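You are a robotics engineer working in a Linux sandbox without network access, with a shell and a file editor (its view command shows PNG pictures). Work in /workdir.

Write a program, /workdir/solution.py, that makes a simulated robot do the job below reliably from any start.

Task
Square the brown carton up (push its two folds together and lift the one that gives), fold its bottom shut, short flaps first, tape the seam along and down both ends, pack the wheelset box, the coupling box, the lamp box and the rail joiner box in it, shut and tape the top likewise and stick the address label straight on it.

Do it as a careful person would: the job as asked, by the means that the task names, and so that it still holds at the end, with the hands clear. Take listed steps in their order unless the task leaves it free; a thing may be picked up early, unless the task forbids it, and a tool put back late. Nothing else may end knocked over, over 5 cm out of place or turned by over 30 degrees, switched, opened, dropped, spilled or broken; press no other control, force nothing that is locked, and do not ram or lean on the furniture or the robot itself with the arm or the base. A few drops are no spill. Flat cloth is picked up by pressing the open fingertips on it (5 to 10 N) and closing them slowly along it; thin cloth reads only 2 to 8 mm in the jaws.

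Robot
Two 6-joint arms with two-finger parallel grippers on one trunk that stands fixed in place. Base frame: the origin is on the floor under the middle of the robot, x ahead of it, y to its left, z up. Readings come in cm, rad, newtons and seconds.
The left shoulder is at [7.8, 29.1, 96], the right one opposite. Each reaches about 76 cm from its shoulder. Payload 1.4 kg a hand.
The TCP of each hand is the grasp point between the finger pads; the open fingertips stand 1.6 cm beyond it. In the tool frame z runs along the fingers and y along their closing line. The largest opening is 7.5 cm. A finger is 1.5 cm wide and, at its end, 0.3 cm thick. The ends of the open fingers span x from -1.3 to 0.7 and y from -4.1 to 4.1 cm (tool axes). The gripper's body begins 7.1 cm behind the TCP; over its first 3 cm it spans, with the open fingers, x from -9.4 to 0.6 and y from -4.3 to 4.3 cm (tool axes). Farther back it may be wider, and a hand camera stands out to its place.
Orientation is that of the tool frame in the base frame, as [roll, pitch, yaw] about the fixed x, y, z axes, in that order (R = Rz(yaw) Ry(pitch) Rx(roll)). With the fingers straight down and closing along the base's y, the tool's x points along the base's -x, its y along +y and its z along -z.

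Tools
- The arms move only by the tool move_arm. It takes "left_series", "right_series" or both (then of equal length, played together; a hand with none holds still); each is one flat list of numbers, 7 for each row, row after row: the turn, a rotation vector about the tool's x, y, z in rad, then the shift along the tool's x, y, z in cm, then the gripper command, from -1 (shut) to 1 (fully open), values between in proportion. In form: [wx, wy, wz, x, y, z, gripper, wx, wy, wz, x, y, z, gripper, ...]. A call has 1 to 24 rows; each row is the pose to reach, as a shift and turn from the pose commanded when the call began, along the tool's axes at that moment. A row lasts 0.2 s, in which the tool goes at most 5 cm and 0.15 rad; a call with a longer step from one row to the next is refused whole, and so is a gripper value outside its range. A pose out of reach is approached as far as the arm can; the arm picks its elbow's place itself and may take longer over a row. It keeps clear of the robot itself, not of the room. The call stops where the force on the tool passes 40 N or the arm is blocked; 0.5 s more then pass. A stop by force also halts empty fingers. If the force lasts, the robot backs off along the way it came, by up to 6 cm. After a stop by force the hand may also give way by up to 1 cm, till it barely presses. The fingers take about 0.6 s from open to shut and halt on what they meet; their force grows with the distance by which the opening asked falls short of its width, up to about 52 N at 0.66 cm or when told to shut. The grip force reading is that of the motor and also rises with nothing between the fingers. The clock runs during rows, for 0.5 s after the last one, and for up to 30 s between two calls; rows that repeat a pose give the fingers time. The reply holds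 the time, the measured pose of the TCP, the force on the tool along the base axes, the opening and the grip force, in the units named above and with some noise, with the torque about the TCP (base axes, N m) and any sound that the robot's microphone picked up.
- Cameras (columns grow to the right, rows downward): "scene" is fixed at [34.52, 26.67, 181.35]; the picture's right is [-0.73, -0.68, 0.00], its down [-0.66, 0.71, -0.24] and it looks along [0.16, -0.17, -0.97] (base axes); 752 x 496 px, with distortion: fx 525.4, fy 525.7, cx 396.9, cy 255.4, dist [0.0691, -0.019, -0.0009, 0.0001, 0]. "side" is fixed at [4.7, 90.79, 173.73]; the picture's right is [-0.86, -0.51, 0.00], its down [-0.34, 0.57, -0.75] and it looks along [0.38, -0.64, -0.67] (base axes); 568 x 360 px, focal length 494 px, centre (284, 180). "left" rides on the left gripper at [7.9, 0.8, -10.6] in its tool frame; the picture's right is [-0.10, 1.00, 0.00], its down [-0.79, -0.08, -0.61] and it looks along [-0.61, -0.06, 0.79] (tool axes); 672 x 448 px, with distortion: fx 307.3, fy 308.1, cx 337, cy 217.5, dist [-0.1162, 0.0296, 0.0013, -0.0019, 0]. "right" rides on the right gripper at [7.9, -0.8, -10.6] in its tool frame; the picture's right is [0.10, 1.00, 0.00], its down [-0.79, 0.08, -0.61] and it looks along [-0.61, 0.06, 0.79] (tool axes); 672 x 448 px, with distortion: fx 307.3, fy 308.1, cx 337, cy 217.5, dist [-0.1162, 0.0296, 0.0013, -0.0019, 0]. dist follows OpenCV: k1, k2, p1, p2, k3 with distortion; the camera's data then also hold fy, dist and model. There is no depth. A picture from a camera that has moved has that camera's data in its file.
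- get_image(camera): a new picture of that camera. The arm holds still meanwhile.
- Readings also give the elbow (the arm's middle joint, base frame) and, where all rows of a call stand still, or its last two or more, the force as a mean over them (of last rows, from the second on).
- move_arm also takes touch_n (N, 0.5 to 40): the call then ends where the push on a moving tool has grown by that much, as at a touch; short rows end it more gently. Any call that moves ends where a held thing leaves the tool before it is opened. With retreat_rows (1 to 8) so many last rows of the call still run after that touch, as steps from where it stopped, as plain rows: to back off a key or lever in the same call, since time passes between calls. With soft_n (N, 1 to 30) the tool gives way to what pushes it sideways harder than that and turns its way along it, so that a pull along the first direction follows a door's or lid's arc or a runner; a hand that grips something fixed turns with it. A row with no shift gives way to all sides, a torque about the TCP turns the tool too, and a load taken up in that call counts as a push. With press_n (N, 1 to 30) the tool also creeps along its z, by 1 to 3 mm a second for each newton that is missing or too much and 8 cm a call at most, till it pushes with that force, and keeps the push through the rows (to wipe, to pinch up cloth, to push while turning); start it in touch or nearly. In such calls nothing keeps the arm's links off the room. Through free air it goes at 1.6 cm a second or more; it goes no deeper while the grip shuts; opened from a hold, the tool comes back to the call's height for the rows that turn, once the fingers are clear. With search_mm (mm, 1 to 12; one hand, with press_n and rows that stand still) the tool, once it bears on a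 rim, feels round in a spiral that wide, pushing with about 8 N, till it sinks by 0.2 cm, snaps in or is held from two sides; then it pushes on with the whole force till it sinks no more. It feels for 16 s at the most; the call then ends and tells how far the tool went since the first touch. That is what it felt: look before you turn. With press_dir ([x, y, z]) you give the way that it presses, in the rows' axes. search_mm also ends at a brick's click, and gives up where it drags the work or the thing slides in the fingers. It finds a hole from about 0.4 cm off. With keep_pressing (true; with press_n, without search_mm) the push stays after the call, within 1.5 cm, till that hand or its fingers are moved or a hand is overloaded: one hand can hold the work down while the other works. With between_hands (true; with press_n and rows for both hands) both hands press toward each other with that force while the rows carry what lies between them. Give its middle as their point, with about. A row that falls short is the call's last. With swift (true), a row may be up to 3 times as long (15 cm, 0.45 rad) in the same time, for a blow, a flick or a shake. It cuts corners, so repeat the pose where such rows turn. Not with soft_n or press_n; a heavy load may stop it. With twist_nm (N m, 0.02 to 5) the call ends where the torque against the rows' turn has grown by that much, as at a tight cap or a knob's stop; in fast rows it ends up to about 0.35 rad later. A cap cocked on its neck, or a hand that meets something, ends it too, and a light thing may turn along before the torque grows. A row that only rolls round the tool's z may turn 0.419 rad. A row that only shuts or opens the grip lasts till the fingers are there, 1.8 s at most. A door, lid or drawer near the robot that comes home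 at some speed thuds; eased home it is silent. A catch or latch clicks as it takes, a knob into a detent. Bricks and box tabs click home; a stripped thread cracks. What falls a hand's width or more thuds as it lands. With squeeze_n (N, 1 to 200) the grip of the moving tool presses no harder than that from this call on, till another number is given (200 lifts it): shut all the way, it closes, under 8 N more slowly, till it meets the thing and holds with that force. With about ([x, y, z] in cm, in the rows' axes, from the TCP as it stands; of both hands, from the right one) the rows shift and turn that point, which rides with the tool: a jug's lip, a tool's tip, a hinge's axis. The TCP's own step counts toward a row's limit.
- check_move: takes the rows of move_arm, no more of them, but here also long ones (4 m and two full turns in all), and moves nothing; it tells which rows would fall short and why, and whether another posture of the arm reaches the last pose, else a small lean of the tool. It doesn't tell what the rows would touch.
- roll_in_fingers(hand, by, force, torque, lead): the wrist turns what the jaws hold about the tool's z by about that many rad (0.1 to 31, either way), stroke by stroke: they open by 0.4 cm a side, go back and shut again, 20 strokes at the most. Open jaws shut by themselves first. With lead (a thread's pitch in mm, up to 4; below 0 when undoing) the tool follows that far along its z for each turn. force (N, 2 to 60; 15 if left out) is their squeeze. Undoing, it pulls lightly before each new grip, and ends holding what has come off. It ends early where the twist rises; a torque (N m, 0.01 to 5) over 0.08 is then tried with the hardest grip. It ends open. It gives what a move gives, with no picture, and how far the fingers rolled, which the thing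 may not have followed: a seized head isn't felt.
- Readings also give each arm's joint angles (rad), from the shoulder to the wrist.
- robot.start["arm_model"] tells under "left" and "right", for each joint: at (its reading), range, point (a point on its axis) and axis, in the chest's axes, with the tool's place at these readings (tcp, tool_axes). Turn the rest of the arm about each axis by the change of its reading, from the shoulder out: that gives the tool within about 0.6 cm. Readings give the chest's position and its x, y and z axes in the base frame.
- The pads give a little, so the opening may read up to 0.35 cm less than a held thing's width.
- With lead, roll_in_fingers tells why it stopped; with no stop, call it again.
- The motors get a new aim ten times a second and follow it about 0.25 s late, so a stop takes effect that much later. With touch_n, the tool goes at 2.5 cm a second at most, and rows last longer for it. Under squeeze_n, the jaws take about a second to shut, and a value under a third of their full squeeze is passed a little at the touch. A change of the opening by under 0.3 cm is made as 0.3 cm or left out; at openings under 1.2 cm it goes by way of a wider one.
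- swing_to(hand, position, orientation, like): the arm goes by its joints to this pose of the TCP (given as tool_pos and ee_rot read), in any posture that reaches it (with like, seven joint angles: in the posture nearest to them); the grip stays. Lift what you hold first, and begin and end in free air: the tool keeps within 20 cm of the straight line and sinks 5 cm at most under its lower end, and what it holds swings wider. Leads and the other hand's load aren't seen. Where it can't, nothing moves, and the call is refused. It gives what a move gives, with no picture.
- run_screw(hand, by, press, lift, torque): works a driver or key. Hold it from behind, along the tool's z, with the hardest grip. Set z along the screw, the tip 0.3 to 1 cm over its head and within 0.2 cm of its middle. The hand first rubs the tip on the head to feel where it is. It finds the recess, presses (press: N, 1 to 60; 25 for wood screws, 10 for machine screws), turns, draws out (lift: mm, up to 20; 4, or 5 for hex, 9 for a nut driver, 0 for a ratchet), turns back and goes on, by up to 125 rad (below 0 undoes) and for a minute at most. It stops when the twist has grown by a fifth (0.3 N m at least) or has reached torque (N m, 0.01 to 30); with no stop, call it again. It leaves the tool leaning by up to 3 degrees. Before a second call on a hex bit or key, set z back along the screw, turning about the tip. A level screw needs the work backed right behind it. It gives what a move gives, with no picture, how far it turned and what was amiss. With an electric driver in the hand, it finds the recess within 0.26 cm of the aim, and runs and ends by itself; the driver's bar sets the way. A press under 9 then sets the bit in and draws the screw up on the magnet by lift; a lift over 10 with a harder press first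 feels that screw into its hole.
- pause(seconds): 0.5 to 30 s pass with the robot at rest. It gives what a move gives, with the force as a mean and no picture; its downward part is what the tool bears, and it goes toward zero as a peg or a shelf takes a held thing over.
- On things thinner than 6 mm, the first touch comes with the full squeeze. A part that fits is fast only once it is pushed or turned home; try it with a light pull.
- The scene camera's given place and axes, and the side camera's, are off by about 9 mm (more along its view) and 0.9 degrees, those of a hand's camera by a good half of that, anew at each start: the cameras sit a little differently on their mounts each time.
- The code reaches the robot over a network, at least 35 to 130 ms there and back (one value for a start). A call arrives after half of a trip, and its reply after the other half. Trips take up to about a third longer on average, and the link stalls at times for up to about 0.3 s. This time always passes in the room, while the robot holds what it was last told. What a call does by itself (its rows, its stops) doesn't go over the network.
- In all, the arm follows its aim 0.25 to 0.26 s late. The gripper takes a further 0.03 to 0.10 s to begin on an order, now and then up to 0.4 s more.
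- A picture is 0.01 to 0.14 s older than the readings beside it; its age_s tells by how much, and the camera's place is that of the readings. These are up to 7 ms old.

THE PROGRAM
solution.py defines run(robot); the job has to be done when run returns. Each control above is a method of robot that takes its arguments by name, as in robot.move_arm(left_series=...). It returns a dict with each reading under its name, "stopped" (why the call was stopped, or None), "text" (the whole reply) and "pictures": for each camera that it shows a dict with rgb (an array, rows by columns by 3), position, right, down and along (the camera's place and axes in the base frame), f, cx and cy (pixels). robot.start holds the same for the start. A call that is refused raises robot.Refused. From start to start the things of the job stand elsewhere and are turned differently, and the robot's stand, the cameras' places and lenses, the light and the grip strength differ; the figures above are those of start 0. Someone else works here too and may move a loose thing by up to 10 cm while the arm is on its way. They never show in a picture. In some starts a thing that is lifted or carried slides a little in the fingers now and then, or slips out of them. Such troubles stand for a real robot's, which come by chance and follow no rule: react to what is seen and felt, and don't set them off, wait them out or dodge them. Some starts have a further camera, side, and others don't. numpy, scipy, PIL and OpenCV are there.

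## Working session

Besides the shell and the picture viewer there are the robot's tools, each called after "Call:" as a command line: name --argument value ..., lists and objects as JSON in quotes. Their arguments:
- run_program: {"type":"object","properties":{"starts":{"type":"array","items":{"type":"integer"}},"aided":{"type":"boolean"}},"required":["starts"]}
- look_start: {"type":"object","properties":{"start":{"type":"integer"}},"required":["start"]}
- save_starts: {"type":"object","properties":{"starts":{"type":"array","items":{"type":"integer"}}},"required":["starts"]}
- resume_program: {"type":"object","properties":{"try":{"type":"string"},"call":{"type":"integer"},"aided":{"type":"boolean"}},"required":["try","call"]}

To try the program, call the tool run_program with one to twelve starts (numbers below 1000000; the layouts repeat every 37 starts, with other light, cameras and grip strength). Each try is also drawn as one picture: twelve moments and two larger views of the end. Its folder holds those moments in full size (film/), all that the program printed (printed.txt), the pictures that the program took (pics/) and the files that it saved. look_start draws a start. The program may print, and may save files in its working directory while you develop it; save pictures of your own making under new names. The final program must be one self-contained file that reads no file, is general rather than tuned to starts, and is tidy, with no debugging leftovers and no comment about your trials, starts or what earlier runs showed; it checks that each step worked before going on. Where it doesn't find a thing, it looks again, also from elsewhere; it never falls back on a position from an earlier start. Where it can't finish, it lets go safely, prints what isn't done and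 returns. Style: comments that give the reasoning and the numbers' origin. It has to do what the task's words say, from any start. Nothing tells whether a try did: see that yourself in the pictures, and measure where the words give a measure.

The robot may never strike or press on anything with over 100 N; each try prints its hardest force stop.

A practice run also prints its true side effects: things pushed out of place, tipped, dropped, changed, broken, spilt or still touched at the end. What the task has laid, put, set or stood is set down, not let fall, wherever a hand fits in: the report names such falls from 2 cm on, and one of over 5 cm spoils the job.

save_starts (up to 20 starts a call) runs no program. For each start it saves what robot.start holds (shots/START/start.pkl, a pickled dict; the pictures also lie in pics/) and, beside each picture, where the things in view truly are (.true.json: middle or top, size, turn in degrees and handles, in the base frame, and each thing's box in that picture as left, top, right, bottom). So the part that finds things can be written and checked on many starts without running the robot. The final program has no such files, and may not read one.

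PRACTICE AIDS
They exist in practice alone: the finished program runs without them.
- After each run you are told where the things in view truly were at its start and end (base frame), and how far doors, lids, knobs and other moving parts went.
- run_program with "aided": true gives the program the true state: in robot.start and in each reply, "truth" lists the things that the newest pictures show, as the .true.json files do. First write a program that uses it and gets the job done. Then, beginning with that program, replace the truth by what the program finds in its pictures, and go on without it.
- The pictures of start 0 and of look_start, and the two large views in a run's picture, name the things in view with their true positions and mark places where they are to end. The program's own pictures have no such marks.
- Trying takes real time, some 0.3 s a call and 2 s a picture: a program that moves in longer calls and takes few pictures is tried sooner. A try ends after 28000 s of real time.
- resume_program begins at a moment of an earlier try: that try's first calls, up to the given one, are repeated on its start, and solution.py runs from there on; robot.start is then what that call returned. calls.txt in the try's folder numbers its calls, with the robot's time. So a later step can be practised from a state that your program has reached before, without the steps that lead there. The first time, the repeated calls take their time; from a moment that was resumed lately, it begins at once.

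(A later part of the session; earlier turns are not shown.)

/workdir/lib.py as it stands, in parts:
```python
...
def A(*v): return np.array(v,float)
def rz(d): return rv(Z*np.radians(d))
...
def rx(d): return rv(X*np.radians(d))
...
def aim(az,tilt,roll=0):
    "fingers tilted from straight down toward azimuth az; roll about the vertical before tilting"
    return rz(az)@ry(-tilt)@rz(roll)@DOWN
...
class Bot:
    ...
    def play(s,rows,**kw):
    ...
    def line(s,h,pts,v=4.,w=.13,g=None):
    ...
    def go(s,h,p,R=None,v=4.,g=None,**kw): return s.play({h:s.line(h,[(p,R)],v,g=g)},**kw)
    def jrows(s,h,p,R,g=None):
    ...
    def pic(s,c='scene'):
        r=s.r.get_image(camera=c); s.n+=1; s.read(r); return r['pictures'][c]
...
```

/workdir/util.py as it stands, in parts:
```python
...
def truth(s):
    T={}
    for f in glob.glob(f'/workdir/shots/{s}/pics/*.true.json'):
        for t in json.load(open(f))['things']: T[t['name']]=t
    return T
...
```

```bash
cd /workdir; grep -v 'stopped' runs/013_start20/printed.txt | head -11 | cut -c1-150; head -22 runs/010_start20/printed.txt | grep -v stopped | head -6| cut -c1-150
```

```text
8 touch F [-0.1  0.2  0.2] [-0.8 -0.6 -0.1] err [0.01 0.08 0.01] [0. 0. 0.] 2.0 [45.2, 13.8, 80.2] -92.0 0
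10 lift F [0.  1.2 0.7] [ 1.9 -3.  -1.6] err [0.01 0.13 0.01] [-0.22 -0.91 -0.13] 2.0 [45.2, 14.0, 81.2] -92.0 5
11 push F [0.  1.4 3.1] [-0.1 -5.3  0.5] err [ 0.05  0.16 -0.01] [-0.42 -1.52  0.02] 2.0 [45.1, 14.1, 81.2] -93.0 6
12 push F [0.2 3.6 2.6] [-1.6 -7.3  0.2] err [ 0.05  0.21 -0.01] [-0.58 -2.18 -0.03] 2.0 [45.1, 14.1, 81.3] -93.0 6
13 push F [0.8 2.8 3.5] [-1.8 -9.5  0.9] err [ 0.    0.3  -0.03] [-0.73 -2.8  -0.02] 2.0 [45.1, 14.2, 81.3] -93.0 6
14 push F [-0.1  5.2  4.5] [ -2.6 -12.2   1.1] err [ 0.02  0.37 -0.01] [-0.88 -3.37  0.04] 2.0 [45.0, 14.3, 81.3] -93.0 6
15 push F [0.  5.  5.5] [ -3.5 -13.2   1.9] err [ 0.04  0.5  -0.03] [-0.99 -3.94 -0.06] 2.0 [45.0, 14.5, 81.3] -94.0 6
16 push F [1.1 5.1 5.7] [ -1.9 -13.7   0.7] err [0.03 0.6  0.  ] [-1.12 -4.54  0.07] 2.0 [45.0, 14.6, 81.4] -94.0 7
17 push F [-0.8  6.2  8.4] [ -1.2 -15.5   1.7] err [ 0.06  0.73 -0.03] [-1.23 -5.09  0.13] 2.0 [45.0, 14.8, 81.4] -94.0 7
18 push F [0.9 7.1 7.2] [ -2.5 -17.3   1.5] err [ 0.06  0.87 -0.04] [-1.48 -5.68  0.1 ] 2.0 [45.0, 14.9, 81.5] -94.0 7
19 (20, 1.5) F [-1.2  5.6  5.5] [ 1.9 -0.5 -0.9] err [ 0.06  0.81 -0.03] [-0.15 -0.66 -0.06] 2.0 [45.3, 15.0, 81.6] -93.0 8
#8 t11.1 l cmd[45.5  24.3  81.62] err[-0.04  0.33 -0.06] [ 0.2  0.1 -0.1] F[2.1 1.6 0. ] w0.0 gf37.0
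#9 t13.2 r cmd[44.16 -8.55 81.9 ] err[-0.2  -3.5  -0.16] [-1.2 -0.   0.1] F[-1.4 -0.4  0.1] w0.0 gf39.7
   CARTON ([45.3, 13.4, 80.2], -93.0, 0) {'left B': 0.0, 'front B': 0.0, 'leftW': 2.0, 'left T': 0.0, 'front T': 0.0, 'back B': 0.0, 'backW': 178.0, '
#10 t14.1 l cmd[45.48 24.   81.62] err[-0.06  0.57 -0.11] [ 0.4  0.  -0.2] F[0.9 3.  3.3] w0.0 gf37.6
#10 t14.1 r cmd[ 43.97 -11.75  81.74] err[-0.01 -0.15  0.11] [0.3 0.  0.2] F[-1.1 -2.  -1.3] w0.0 gf40.4
       2.0 [45.3, 13.4, 80.2] 0
```

```bash
cd /workdir; cat > solution.py <<'E'
import sys; sys.path.insert(0,'/workdir')
from lib import *
def tcp(tip,R): return np.array(tip)-1.6*R[:,2]
def tip(h): return h.p+1.6*h.Rm[:,2]
def run(robot):
    b=Bot(robot); L,R=b.L,b.R
    b.verbose=False
    def st(tag): print(b.n,tag,'F',L.F,R.F,'err',L.p-L.cp,R.p-R.cp,b.T['left wall']['now'],b.T['brown carton']['centre'],b.T['brown carton']['yaw'],b.T['brown carton']['tilt'])
    c=A(*b.T['brown carton']['centre']); c[2]=80
    Q=rz(b.T['brown carton']['yaw']+90); e=Q@Y; d=Q@X
    led=c-12*d-1.5*e; rf=c-25*e-2*d
    RL=Q@aim(0,22,-90); RR=Q@rx(15)@aim(0,15,0)
    b.play({L:b.jrows(L,led+A(-3,0,10),RL,-1),R:b.jrows(R,rf+A(0,-1.8,10),RR,-1)})
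    for h,p in((L,led-d*1.2),(R,rf-e*1.5)):
        b.go(h,tcp(p+Z*1.5,h.cR)); b.go(h,tcp(p-Z*1,h.cR),v=.5,touch_n=4); print(tip(h)); b.go(h,h.p+Z*(.55 if h is L else .25))
    st('up')
    b.go(L,L.cp+d*2.2,v=.4); st('fwd'); b.pic('left')
    b.go(L,L.cp+RL[:,2]*.15-Z*1,v=.2,touch_n=6); st('down');print(tip(L))
    b.go(L,L.cp+RL[:,2]*.4); st('press'); b.pic('left')
    b.go(R,R.cp+e*5,v=.4,touch_n=3); st('touch')
    rt=tip(R)
    def pose(phi,sq=0):
        f=np.radians(phi); k=np.clip((phi-30)/60,0,1)
        Rr=rx(-10*k)@Q@rx(15)@aim(0,15+15*k,0)
        b.play({R:b.line(R,[(tcp(rt+14.5*(e*(1-np.cos(f))+Z*np.sin(f))+e*sq-Z*k*.7,Rr),Rr)],1)})
        st((phi,sq))
    pose(0,.8); pose(10,.8); pose(20,.8)
    if b.T['left wall']['now']<5: return
    pose(30,.8); 
    for top in (50,70,90,110):
        for a in range(top-10,top+1,10): pose(a,.8)
        if top>100: b.pic('side')
        pose(top-10,-.5); pose(top-20,-1.5)
    pose(75,-2)
    b.pic('side')
E
```

```text
(no output)
```

Call:
run_program --starts '[20]' --aided true

```text
start 20: the program ran to its end; ended at 20 s after 16 calls; force stops 0; side effects: none; picture: runs/014_start20/film.png
truly, at the start (base frame, cm): brown carton middle [45.2, 13.0, 80.2], turned -92.0 degrees; wheelset box middle [46.0, -22.9, 83.1], turned -3.0 degrees; brown carton inside top [41.2, 13.1, 87.6], turned -92.0 degrees; coupling box middle [45.4, -32.3, 82.6], turned -1.0 degrees; lamp box middle [56.3, -23.4, 82.8], turned -5.0 degrees; rail joiner box middle [55.5, -32.8, 82.7], turned -5.0 degrees; address label middle [67.7, -28.8, 88.9], turned -93.0 degrees; brown carton left bottom flap middle [37.4, 16.5, 80.8], turned to 0.0 degrees (shut 90.0, open 0.0); brown carton front bottom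 flap middle [36.9, 13.3, 80.2], turned to 0.0 degrees (shut 90.0, open 0.0); brown carton left wall middle [45.3, 16.2, 80.8], turned to 2.0 degrees (shut 90.0, open 0.0); red tape gun middle [51.0, 36.2, 82.9], turned 4.0 degrees; brown carton left top flap middle [53.1, 16.0, 80.8], turned to 0.0 degrees (shut 90.0, open 0.0); brown carton front top flap middle [53.4, 12.7, 80.2], turned to 0.0 degrees (shut 90.0, open 0.0); brown carton back bottom flap middle [36.4, -1.2, 81.1], turned to 0.0 degrees (shut 90.0, open 0.0); brown carton back wall middle [44.6, -1.5, 81.1], turned to 178.0 degrees (shut 90.0, open 0.0); brown carton right bottom flap middle [36.7, -4.5, 80.4], turned to -0.0 degrees (shut 90.0, open 0.0)
truly, at the end (base frame, cm): brown carton middle [46.2, 14.6, 80.2], turned -94.0 degrees; wheelset box middle [46.0, -22.9, 83.1], turned -3.0 degrees; brown carton inside top [42.2, 14.9, 87.6], turned -94.0 degrees; coupling box middle [45.4, -32.3, 82.6], turned -1.0 degrees; lamp box middle [56.3, -23.4, 82.8], turned -5.0 degrees; rail joiner box middle [55.5, -32.8, 82.7], turned -5.0 degrees; address label middle [67.7, -28.8, 88.9], turned -93.0 degrees; brown carton front bottom flap middle [38.0, 15.2, 80.2], turned to 0.0 degrees (shut 90.0, open 0.0); brown carton left bottom flap middle [38.6, 18.5, 80.8], turned to 0.0 degrees (shut 90.0, open 0.0); brown carton right wall middle [44.8, -3.1, 80.4], turned to 2.0 degrees (shut 90.0, open 0.0); brown carton right bottom flap middle [37.0, -2.5, 80.4], turned to -0.0 degrees (shut 90.0, open 0.0); brown carton back bottom flap middle [36.8, 0.8, 81.1], turned to 0.0 degrees (shut 90.0, open 0.0); brown carton back wall middle [45.1, 0.1, 81.1], turned to 178.0 degrees (shut 90.0, open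 0.0); brown carton right top flap middle [52.6, -3.7, 80.4], turned to -0.0 degrees (shut 90.0, open 0.0); brown carton left wall middle [46.4, 17.8, 80.8], turned to 2.0 degrees (shut 90.0, open 0.0); brown carton back top flap middle [53.3, -0.5, 81.1], turned to 0.0 degrees (shut 90.0, open 0.0)
truly, parts that move: brown carton left bottom flap turns from 90 (shut) to 0 (open) degrees: 0 at the start, 0 to 0 on the way, 0 at the end; brown carton front bottom flap turns from 90 (shut) to 0 (open) degrees: 0 at the start, 0 to 0 on the way, 0 at the end; brown carton left wall turns from 90 (shut) to 0 (open) degrees: 2 at the start, 2 to 2 on the way, 2 at the end; brown carton left top flap turns from 90 (shut) to 0 (open) degrees: 0 at the start, 0 to 0 on the way, 0 at the end; brown carton front top flap turns from 90 (shut) to 0 (open) degrees: 0 at the start, 0 to 0 on the way, 0 at the end; brown carton back bottom flap turns from 90 (shut) to 0 (open) degrees: 0 at the start, 0 to 0 on the way, 0 at the end; brown carton back wall turns from 90 (shut) to 0 (open) degrees: 178 at the start, 178 to 178 on the way, 178 at the end; brown carton right bottom flap turns from 90 (shut) to 0 (open) degrees: -0 at the start, -0 to -0 on the way, -0 at the end
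[32.04 11.99 79.12]
   stopped stopped in row 5 (right hand): the force on the tool changed by as much as 
[ 42.13 -13.33  80.08]
7 up F [0.  0.1 0.4] [ 0.1  0.5 -0.4] err [-0.03  0.07 -0.02] [ 0.04 -0.1  -0.12] 2.0 [45.2, 13.0, 80.2] -92.0 0
8 fwd F [-3.5 -0.3  4.2] [-0.4  0.7 -0.9] err [-0.38  0.15  0.03] [ 0.05 -0.1  -0.11] 2.0 [45.7, 12.9, 80.2] -93.0 0
   stopped stopped in row 3 (left hand): the force on the tool changed by as much as w
10 down F [-0.7 -1.   2. ] [ 0.1 -0.2 -0.6] err [0. 0. 0.] [ 0.04 -0.09 -0.12] 2.0 [45.7, 12.9, 80.2] -93.0 0
[33.82 12.07 79.71]
11 press F [-7.1 -2.7 13.9] [ 0.5 -0.1  0. ] err [-0.16  0.06  0.25] [ 0.04 -0.09 -0.12] 2.0 [45.7, 12.9, 80.2] -93.0 0
   stopped stopped in row 8 (right hand): the force on the tool changed by as much as 
13 touch F [-1.6  0.   3.8] [ 0.5  0.2 -0.4] err [-0.18 -0.    0.35] [0. 0. 0.] 2.0 [46.0, 13.9, 80.2] -94.0 0
14 (0, 0.8) F [-1.9 -0.6  2.7] [-1.2 -1.  -0.1] err [-0.17 -0.    0.35] [ 0.01 -0.13  0.02] 2.0 [46.2, 14.4, 80.2] -94.0 0
15 (10, 0.8) F [-2.2 -0.2  2.7] [-0.6 -0.4 -1. ] err [-0.17 -0.    0.35] [ 0.05 -0.04 -0.1 ] 2.0 [46.2, 14.6, 80.2] -94.0 0
16 (20, 0.8) F [-2.8 -0.6  3.5] [ 0.  -0.2 -0.5] err [-0.17 -0.    0.35] [0.1  0.08 0.06] 2.0 [46.2, 14.6, 80.2] -94.0 0
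```

```bash
cd /workdir; ls; cat lib.py; cat solution.py
```

```text
__pycache__
kin.py
lib.py
model.pkl
mont.py
pics
runs
shots
solution.py
start0
states
tab.py
tab2.py
util.py
v
import numpy as np, pickle, os
from kin import *
X,Y,Z=np.eye(3)
np.set_printoptions(precision=2,suppress=True,linewidth=200)
def A(*v): return np.array(v,float)
def rz(d): return rv(Z*np.radians(d))
def ry(d): return rv(Y*np.radians(d))
def rx(d): return rv(X*np.radians(d))
DOWN=frame_x(-Z,-X)
def aim(az,tilt,roll=0):
    "fingers tilted from straight down toward azimuth az; roll about the vertical before tilting"
    return rz(az)@ry(-tilt)@rz(roll)@DOWN
class Hand:
    def __init__(s,name,kin): s.name=name; s.kin=kin; s.g=1.
class Bot:
    def __init__(s,robot):
        s.r=robot; st=robot.start
        if 'arm_model' in st: model=(st['arm_model'],st['chest position'])
        else: model=pickle.load(open('/workdir/model.pkl','rb'))
        pickle.dump(model,open('/workdir/model.pkl','wb'))
        s.L=Hand('left',Kin(model[0]['left'],np.array(model[1]))); s.R=Hand('right',Kin(model[0]['right'],np.array(model[1])))
        s.n=0; s.T={}; s.verbose=True
        if 'left_tool_pos' not in st: st=robot.pause(seconds=.5); s.n+=1
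        s.read(st)
        for h in (s.L,s.R): s.sync(h); h.g=1. if h.w>7.2 else -1.
        s.mem={}
        if 'arm_model' not in robot.start or robot.start['t']>0:
            d=pickle.load(open(s.key(),'rb')); s.n=d['n']; s.mem=d['mem']; s.T={**d['T'],**s.T}
            for h in (s.L,s.R): h.cp,h.cR,h.g=d[h.name]
    def key(s): return '/workdir/states/'+'_'.join(str(x) for x in [s.t,*s.L.p,*s.R.p])+'.pkl'
    def dump(s): pickle.dump(dict(n=s.n,mem=s.mem,T=s.T,**{h.name:(h.cp,h.cR,h.g) for h in (s.L,s.R)}),open(s.key(),'wb'))
    def read(s,r):
        s.last=r
        for t in r.get('truth',{}).get('things',[]) if isinstance(r.get('truth'),dict) else r.get('truth',[]): s.T[t['name'].replace('brown carton ','')]=t
        if 'left_tool_pos' not in r: return
        s.t=r['t']
        for h in (s.L,s.R):
            n=h.name
            h.p=np.array(r[n+'_tool_pos']); h.Rm=Rot.from_euler('xyz',r[n+'_ee_rot']).as_matrix()
            h.q=np.array(r[n+'_joint angles'])[J]; h.F=np.array(r[n+'_ft_force']); h.M=np.array(r[n+'_ft_torque']); h.w=r[n+'_gripper_width']; h.gf=r[n+'_grasp_force']
    def sync(s,h): h.cp,h.cR=h.p.copy(),h.Rm.copy()
    def play(s,rows,**kw):
        "rows: {hand:[(p,R,g)]}"
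        n=max(len(v) for v in rows.values())
        rows={h:v+[v[-1]]*(n-len(v)) for h,v in rows.items()}
        for i in range(0,n,24):
            ser={}
            for h,v in rows.items():
                ser[h.name+'_series']=[float(x) for p,R,g in v[i:i+24] for x in (*lg(h.cR.T@R),*(h.cR.T@(p-h.cp)),g)]
            r=s.r.move_arm(**ser,**kw); s.n+=1; s.read(r)
            odd=[l for l in r['text'].split('\n') if not l.startswith(('t:','left_','right_','chest')) and 'joints allow' not in l]
            short=any('out of reach' in l for l in odd)
            for h,v in rows.items():
                h.cp,h.cR,h.g=v[i:i+24][-1]
                if s.verbose: print(f'#{s.n} t{r["t"]} {h.name[0]} cmd{h.cp} err{h.p-h.cp} {np.degrees(lg(h.Rm@h.cR.T)).round(1)} F{h.F} w{h.w} gf{h.gf}')
                if r['stopped'] or any('out of reach' in l and l.startswith(h.name) for l in odd): s.sync(h)
            s.dump()
            odd=[l[:130] for l in odd if not l.startswith(('stopped','stops so far'))]
            if odd: print('   !!',odd)
            if r['stopped']: print('   stopped',r['stopped'][:75]); return r
        return r
    def line(s,h,pts,v=4.,w=.13,g=None):
        g=h.g if g is None else g
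        out=[]; p0,R0=h.cp,h.cR
        for p,R in pts:
            p=np.array(p,float); R=R0 if R is None else R
            d=lg(R0.T@R); n=int(max(np.linalg.norm(p-p0)/v,np.linalg.norm(d)/w))+1
            out+=[(p0+(p-p0)*i/n,R0@rv(d*i/n),g) for i in range(1,n+1)]
            p0,R0=p,R
        return out
    def go(s,h,p,R=None,v=4.,g=None,**kw): return s.play({h:s.line(h,[(p,R)],v,g=g)},**kw)
    def jrows(s,h,p,R,g=None):
        g=h.g if g is None else g
        q0,e=h.kin.ik(h.cp,h.cR,h.q); q1,e=h.kin.ik(np.array(p,float),R,q0)
        if e>.1: q1,e=h.kin.best(p,R)
        if e>.1: print('   UNREACHABLE',h.name,p,e,q1)
        n=2
        while True:
            P=[h.kin.fk(q0+(q1-q0)*i/n) for i in range(n+1)]
            if all(np.linalg.norm(a[0]-b[0])<4.5 and np.linalg.norm(lg(a[1].T@b[1]))<.135 for a,b in zip(P,P[1:])): break
            n+=1
        return [(a,b,g) for a,b in P[1:]]
    def jgo(s,h,p,R,g=None): return s.play({h:s.jrows(h,p,R,g)})
    def fix(s,h,p,R=None,n=2,tol=.15):
        p=np.array(p,float)
        for _ in range(n):
            if np.linalg.norm(p-h.p)<tol: break
            s.play({h:[(h.cp+p-h.p,h.cR if R is None else R@h.Rm.T@h.cR,h.g)]})
    def grip(s,h,g,n=3,**kw): return s.play({h:[(h.cp,h.cR,g)]*n},**kw)
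    def pic(s,c='scene'):
        r=s.r.get_image(camera=c); s.n+=1; s.read(r); return r['pictures'][c]
    def state(s):
        c=s.T.get('brown carton')
        print('   CARTON',c and (c['centre'],c['yaw'],c['tilt']),{k.replace('bottom flap','B').replace('top flap','T').replace(' wall','W'):v['now'] for k,v in s.T.items() if 'now' in v})
import sys; sys.path.insert(0,'/workdir')
from lib import *
def tcp(tip,R): return np.array(tip)-1.6*R[:,2]
def tip(h): return h.p+1.6*h.Rm[:,2]
def run(robot):
    b=Bot(robot); L,R=b.L,b.R
    b.verbose=False
    def st(tag): print(b.n,tag,'F',L.F,R.F,'err',L.p-L.cp,R.p-R.cp,b.T['left wall']['now'],b.T['brown carton']['centre'],b.T['brown carton']['yaw'],b.T['brown carton']['tilt'])
    c=A(*b.T['brown carton']['centre']); c[2]=80
    Q=rz(b.T['brown carton']['yaw']+90); e=Q@Y; d=Q@X
    led=c-12*d-1.5*e; rf=c-25*e-2*d
    RL=Q@aim(0,22,-90); RR=Q@rx(15)@aim(0,15,0)
    b.play({L:b.jrows(L,led+A(-3,0,10),RL,-1),R:b.jrows(R,rf+A(0,-1.8,10),RR,-1)})
    for h,p in((L,led-d*1.2),(R,rf-e*1.5)):
        b.go(h,tcp(p+Z*1.5,h.cR)); b.go(h,tcp(p-Z*1,h.cR),v=.5,touch_n=4); print(tip(h)); b.go(h,h.p+Z*(.55 if h is L else .25))
    st('up')
    b.go(L,L.cp+d*2.2,v=.4); st('fwd'); b.pic('left')
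    b.go(L,L.cp+RL[:,2]*.15-Z*1,v=.2,touch_n=6); st('down');print(tip(L))
    b.go(L,L.cp+RL[:,2]*.4); st('press'); b.pic('left')
    b.go(R,R.cp+e*5,v=.4,touch_n=3); st('touch')
    rt=tip(R)
    def pose(phi,sq=0):
        f=np.radians(phi); k=np.clip((phi-30)/60,0,1)
        Rr=rx(-10*k)@Q@rx(15)@aim(0,15+15*k,0)
        b.play({R:b.line(R,[(tcp(rt+14.5*(e*(1-np.cos(f))+Z*np.sin(f))+e*sq-Z*k*.7,Rr),Rr)],1)})
        st((phi,sq))
    pose(0,.8); pose(10,.8); pose(20,.8)
    if b.T['left wall']['now']<5: return
    pose(30,.8); 
    for top in (50,70,90,110):
        for a in range(top-10,top+1,10): pose(a,.8)
        if top>100: b.pic('side')
        pose(top-10,-.5); pose(top-20,-1.5)
    pose(75,-2)
    b.pic('side')
```

```bash
cd /workdir; cat kin.py; cat util.py; cat mont.py; ls runs; ls runs/014*
```

```text
import numpy as np
from scipy.spatial.transform import Rotation as Rot
def rv(v): return Rot.from_rotvec(v).as_matrix()
def lg(R): return Rot.from_matrix(R).as_rotvec()
def unit(v): v=np.asarray(v,float); return v/np.linalg.norm(v)
J=[0,1,3,4,5,6]
def rodr(a,t):
    K=np.array([[0,-a[2],a[1]],[a[2],0,-a[0]],[-a[1],a[0],0]])
    return np.eye(3)+np.sin(t)*K+(1-np.cos(t))*K@K
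class Kin:
    def __init__(s,m,chest):
        s.q0=np.array(m['at'])[J]; s.lo,s.hi=np.array(m['range'])[J].T
        s.pt=np.array(m['point'])[J]+chest; s.ax=np.array([unit(a) for a in np.array(m['axis'])[J]])
        s.p0=np.array(m['tcp'])+chest
        u,_,vt=np.linalg.svd(np.array(m['tool_axes']).T); s.R0=u@vt
    def fk(s,q,full=False):
        R=np.eye(3); t=np.zeros(3); P=[];A=[]
        for i in range(6):
            P.append(R@s.pt[i]+t); A.append(R@s.ax[i])
            Ri=rodr(s.ax[i],q[i]-s.q0[i])
            t=R@(s.pt[i]-Ri@s.pt[i])+t; R=R@Ri
        p=R@s.p0+t
        return (p,R@s.R0,np.array(P),np.array(A)) if full else (p,R@s.R0)
    def ik(s,p,R,q,n=60):
        q=np.array(q,float)
        for _ in range(n):
            pp,RR,P,A=s.fk(q,True)
            e=np.r_[p-pp,20*lg(R@RR.T)]
            if np.linalg.norm(e)<1e-2: break
            Jm=np.vstack([np.cross(A,pp-P).T,20*A.T])
            d=Jm.T@np.linalg.solve(Jm@Jm.T+1.0*np.eye(6),e)
            q=np.clip(q+d*min(1,.4/np.abs(d).max()),s.lo,s.hi)
        return q,np.linalg.norm(e)
    def best(s,p,R,tries=6,seed=0):
        rng=np.random.default_rng(seed); out=None
        for i in range(tries):
            q=np.array([0,.5,1.5,.5,1.57,0]) if i==0 else s.lo+(s.hi-s.lo)*(.2+.6*rng.random(6))
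            q,e=s.ik(np.array(p,float),R,q)
            if out is None or e<out[1]: out=(q,e)
            if e<.05: break
        return out
def frame(z,y):
    z=unit(z); y=np.asarray(y,float); y=unit(y-z*(y@z)); return np.column_stack([np.cross(y,z),y,z])
def frame_x(z,x):
    z=unit(z); x=np.asarray(x,float); x=unit(x-z*(x@z)); return np.column_stack([x,np.cross(z,x),z])
import numpy as np, cv2, json, glob, pickle
from PIL import Image
def load(s): return pickle.load(open(f'/workdir/shots/{s}/start.pkl','rb'))
def truth(s):
    T={}
    for f in glob.glob(f'/workdir/shots/{s}/pics/*.true.json'):
        for t in json.load(open(f))['things']: T[t['name']]=t
    return T
def loadpic(path):
    p=json.load(open(path.replace('.png','.json')))
    p={k:(np.array(v) if isinstance(v,list) else v) for k,v in p.items()}
    p['rgb']=np.array(Image.open(path).convert('RGB'))
    return p
def project(p,X):
    X=np.asarray(X,float)
    d=X-p['position']
    z=d@p['along']; x=d@p['right']/z; y=d@p['down']/z
    k=p.get('dist')
    if k is not None:
        r2=x*x+y*y; g=1+k[0]*r2+k[1]*r2*r2+k[4]*r2**3
        x,y=x*g+2*k[2]*x*y+k[3]*(r2+2*x*x), y*g+k[2]*(r2+2*y*y)+2*k[3]*x*y
    return np.stack([p['f']*x+p['cx'],p.get('fy',p['f'])*y+p['cy']],-1)
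def ray(p,uv):
    uv=np.asarray(uv,float)
    xd=(uv[...,0]-p['cx'])/p['f']; yd=(uv[...,1]-p['cy'])/p.get('fy',p['f'])
    x,y=xd,yd
    k=p.get('dist')
    if k is not None:
        for _ in range(20):
            r2=x*x+y*y; g=1+k[0]*r2+k[1]*r2*r2+k[4]*r2**3
            x,y=(xd-2*k[2]*x*y-k[3]*(r2+2*x*x))/g,(yd-k[2]*(r2+2*y*y)-2*k[3]*x*y)/g
    return x[...,None]*p['right']+y[...,None]*p['down']+p['along']
def onz(p,uv,z):
    r=ray(p,uv); return p['position']+r*((z-p['position'][2])/r[...,2])[...,None]
def top(p,z,x0=25,x1=90,y0=-45,y1=70,s=10,grid=True):
    xs=x1-np.arange(int((x1-x0)*s))/s; ys=y1-np.arange(int((y1-y0)*s))/s
    X=np.stack(list(np.meshgrid(xs,ys,indexing='ij'))+[np.full((len(xs),len(ys)),z)],-1)
    uv=project(p,X).astype(np.float32)
    im=cv2.remap(p['rgb'],uv[...,0],uv[...,1],cv2.INTER_CUBIC)
    if grid:
        for x in range(int(np.ceil(x0/10))*10,int(x1),10):
            r=min(int((x1-x)*s),im.shape[0]-1); im[r,::4]=(0,255,255); cv2.putText(im,str(x),(0,r),0,.45,(0,255,255))
        for y in range(int(np.ceil(y0/10))*10,int(y1),10):
            c=min(int((y1-y)*s),im.shape[1]-1); im[::4,c]=(0,255,255); cv2.putText(im,str(y),(c,12),0,.45,(0,255,255))
    return im
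def save(im,name): Image.fromarray(im).save('/workdir/v/'+name+'.png')
import sys,glob
from PIL import Image, ImageDraw
def mont(files,out,cols=2,w=672):
    ims=[Image.open(f).convert('RGB') for f in files]
    ims=[im.resize((w,int(im.height*w/im.width)),Image.LANCZOS) for im in ims]
    h=max(i.height for i in ims); rows=(len(ims)+cols-1)//cols
    W=Image.new('RGB',(w*cols,h*rows))
    for i,(im,f) in enumerate(zip(ims,files)):
        ImageDraw.Draw(im).text((4,4),f.split('/')[-1],fill=(255,255,0)); W.paste(im,((i%cols)*w,(i//cols)*h))
    W.save(out)
if __name__=='__main__':
    mont(sys.argv[3:],'/workdir/v/m.png',int(sys.argv[1]),int(sys.argv[2]))
003_start32
004_start31
005_start31
006_start31
007_start31
008_start31
009_start31
010_start20
011_start20
012_start20
013_start20
014_start20
calls.txt
film
film.png
pics
printed.txt
solution.py
```

View /workdir/start0/pics/000_side.png

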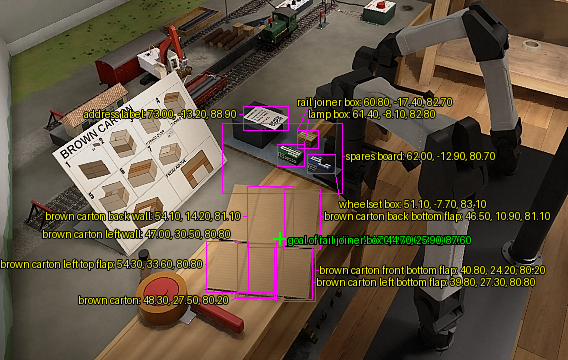

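View /workdir/runs/011_start20/film.png

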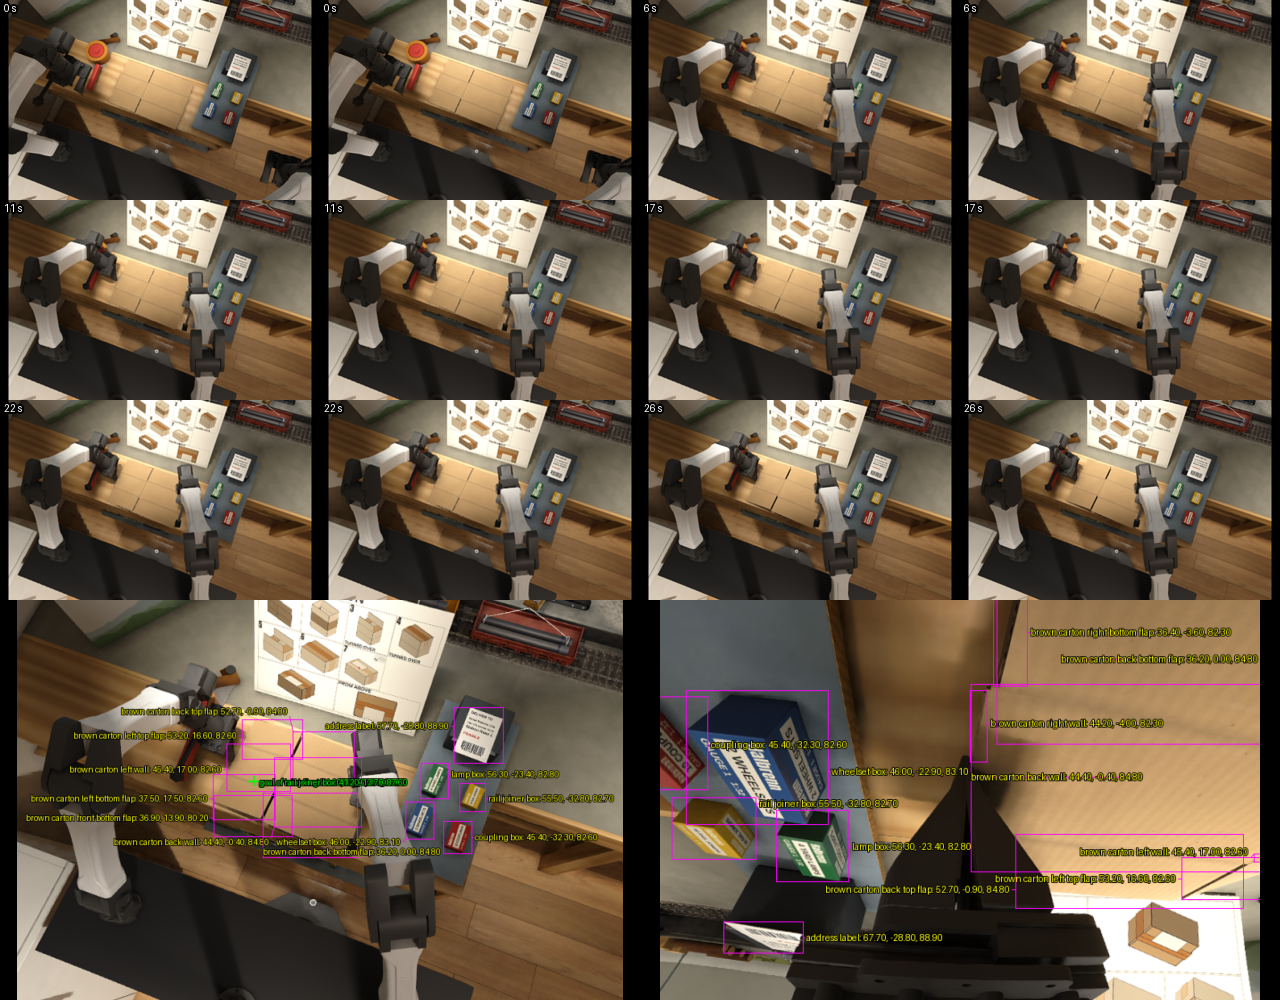

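```bash
cd /workdir; python3 -c "
from util import *
T=truth(20)
for k,v in T.items(): print(k,{a:b for a,b in v.items() if a not in('name','box')})
"; ls v pics
```

```text
brown carton {'centre': [45.2, 13.0, 80.2], 'size': [21.0, 9.1, 0.4], 'yaw': -92.0, 'tilt': 0, 'foot_top_z': [80.0, 80.3]}
wheelset box {'centre': [46.0, -22.9, 83.1], 'size': [7.0, 4.0, 3.4], 'yaw': -3.0, 'tilt': 0, 'foot_top_z': [81.4, 84.8]}
brown carton inside {'top': [41.2, 13.1, 87.6], 'size': [19.8, 13.3], 'yaw': -92.0}
coupling box {'centre': [45.4, -32.3, 82.6], 'size': [6.2, 4.2, 2.4], 'yaw': -1.0, 'tilt': 0, 'foot_top_z': [81.4, 83.8]}
lamp box {'centre': [56.3, -23.4, 82.8], 'size': [7.2, 3.6, 2.8], 'yaw': -5.0, 'tilt': 0, 'foot_top_z': [81.4, 84.2]}
rail joiner box {'centre': [55.5, -32.8, 82.7], 'size': [5.2, 3.6, 2.6], 'yaw': -5.0, 'tilt': 0, 'foot_top_z': [81.4, 84.0]}
address label {'centre': [67.7, -28.8, 88.9], 'size': [7.6, 11.4, 0.0], 'yaw': -93.0, 'tilt': 0, 'foot_top_z': [88.8, 89.0]}
brown carton left bottom flap {'centre': [37.4, 16.5, 80.8], 'handles': [[34.5, 14.3, 80.9]], 'moves': 'turns', 'axis': [-0.04, -1.0, 0.03], 'pivot': [41.1, 16.4, 80.8], 'now': 0.0, 'shut_open': [90.0, 0.0]}
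brown carton front bottom flap {'centre': [36.9, 13.3, 80.2], 'handles': [[34.2, 16.8, 80.2]], 'moves': 'turns', 'axis': [0.04, 1.0, 0.0], 'pivot': [40.6, 13.1, 80.2], 'now': 0.0, 'shut_open': [90.0, 0.0]}
brown carton left wall {'centre': [45.3, 16.2, 80.8], 'moves': 'turns', 'axis': [-1.0, 0.04, 0.0], 'pivot': [45.0, 9.0, 80.9], 'now': 2.0, 'shut_open': [90.0, 0.0]}
red tape gun {'centre': [51.0, 36.2, 82.9], 'size': [30.7, 12.5, 5.8], 'yaw': 4.0, 'tilt': 0, 'foot_top_z': [80.0, 85.8], 'handles': [[41.8, 33.8, 82.9]]}
brown carton left top flap {'centre': [53.1, 16.0, 80.8], 'handles': [[56.0, 15.9, 80.8]], 'moves': 'turns', 'axis': [0.04, 1.0, -0.03], 'pivot': [49.4, 16.1, 80.8], 'now': 0.0, 'shut_open': [90.0, 0.0]}
brown carton front top flap {'centre': [53.4, 12.7, 80.2], 'handles': [[56.3, 12.6, 80.2]], 'moves': 'turns', 'axis': [-0.04, -1.0, 0.0], 'pivot': [49.7, 12.8, 80.2], 'now': 0.0, 'shut_open': [90.0, 0.0]}
brown carton back bottom flap {'centre': [36.4, -1.2, 81.1], 'handles': [[33.4, -4.5, 81.1]], 'moves': 'turns', 'axis': [-0.04, -1.0, 0.0], 'pivot': [40.1, -1.3, 81.1], 'now': 0.0, 'shut_open': [90.0, 0.0]}
brown carton back wall {'centre': [44.6, -1.5, 81.1], 'moves': 'turns', 'axis': [-1.0, 0.04, 0.0], 'pivot': [44.3, -12.0, 80.9], 'now': 178.0, 'shut_open': [90.0, 0.0]}
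brown carton right bottom flap {'centre': [36.7, -4.5, 80.4], 'handles': [[33.9, -2.1, 80.3]], 'moves': 'turns', 'axis': [0.04, 1.0, -0.03], 'pivot': [40.4, -4.6, 80.4], 'now': -0.0, 'shut_open': [90.0, 0.0]}
pics:

v:
a.png
b.png
c.png
m.png
m0.png
m1.png
```

```bash
cd /workdir; cat > solution.py <<'EOF'
import sys; sys.path.insert(0,'/workdir')
from lib import *
def tcp(tip,R): return np.array(tip)-1.6*R[:,2]
def tip(h): return h.p+1.6*h.Rm[:,2]
def run(robot):
    b=Bot(robot); L,R=b.L,b.R
    b.verbose=False
    def st(tag): print(b.n,tag,'F',L.F,R.F,'err',L.p-L.cp,R.p-R.cp,b.T['left wall']['now'],b.T['brown carton']['centre'],b.T['brown carton']['yaw'],b.T['brown carton']['tilt'])
    c=A(*b.T['brown carton']['centre']); c[2]=80
    Q=rz(b.T['brown carton']['yaw']+90); e=Q@Y; d=Q@X
    led=c-12*d+1*e; rf=c-25*e-2*d
    RL=Q@aim(0,30,-90); RR=Q@rx(15)@aim(0,15,0)
    b.play({L:b.jrows(L,led+A(0,0,10),RL,-1),R:b.jrows(R,rf+A(0,-1.8,10),RR,-1)})
    for h,p in ((L,led+d*2.5+Z*.8),(R,rf-e*1.5)):
        b.go(h,tcp(p+Z*1.5,h.cR)); b.go(h,tcp(p-Z*1.5,h.cR),v=.5,touch_n=4); print(tip(h)); z0=h.p.copy(); b.go(h,h.p+Z*(1 if h is L else .25))
        if h is L: zl=z0
    b.go(L,zl+Z*1-d*4); b.go(L,zl-d*4-Z*.2)
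    st('up'); print(tip(L))
    b.go(L,L.cp+d*2.5,v=.4); st('fwd'); b.pic('left')
    b.go(L,L.cp+RL[:,2]*.15-Z*1,v=.2,touch_n=6); st('down');print(tip(L))
    b.go(L,L.cp+RL[:,2]*.4); st('press'); b.pic('left')
    b.go(R,R.cp+e*5,v=.4,touch_n=3); st('touch')
    rt=tip(R)
    def pose(phi,sq=0):
        f=np.radians(phi); k=np.clip((phi-30)/60,0,1)
        Rr=rx(-10*k)@Q@rx(15)@aim(0,15+15*k,0)
        b.play({R:b.line(R,[(tcp(rt+14.5*(e*(1-np.cos(f))+Z*np.sin(f))+e*sq-Z*k*.7,Rr),Rr)],1)})
        st((phi,sq))
    pose(0,.8); pose(10,.8); pose(20,.8)
    if b.T['left wall']['now']<5: return
    pose(30,.8); b.pic('side')
    pose(30,-1.5);pose(20,-1.5);pose(10,-1.5)
    b.pic('side')
EOF
```

```text
(no output)
```

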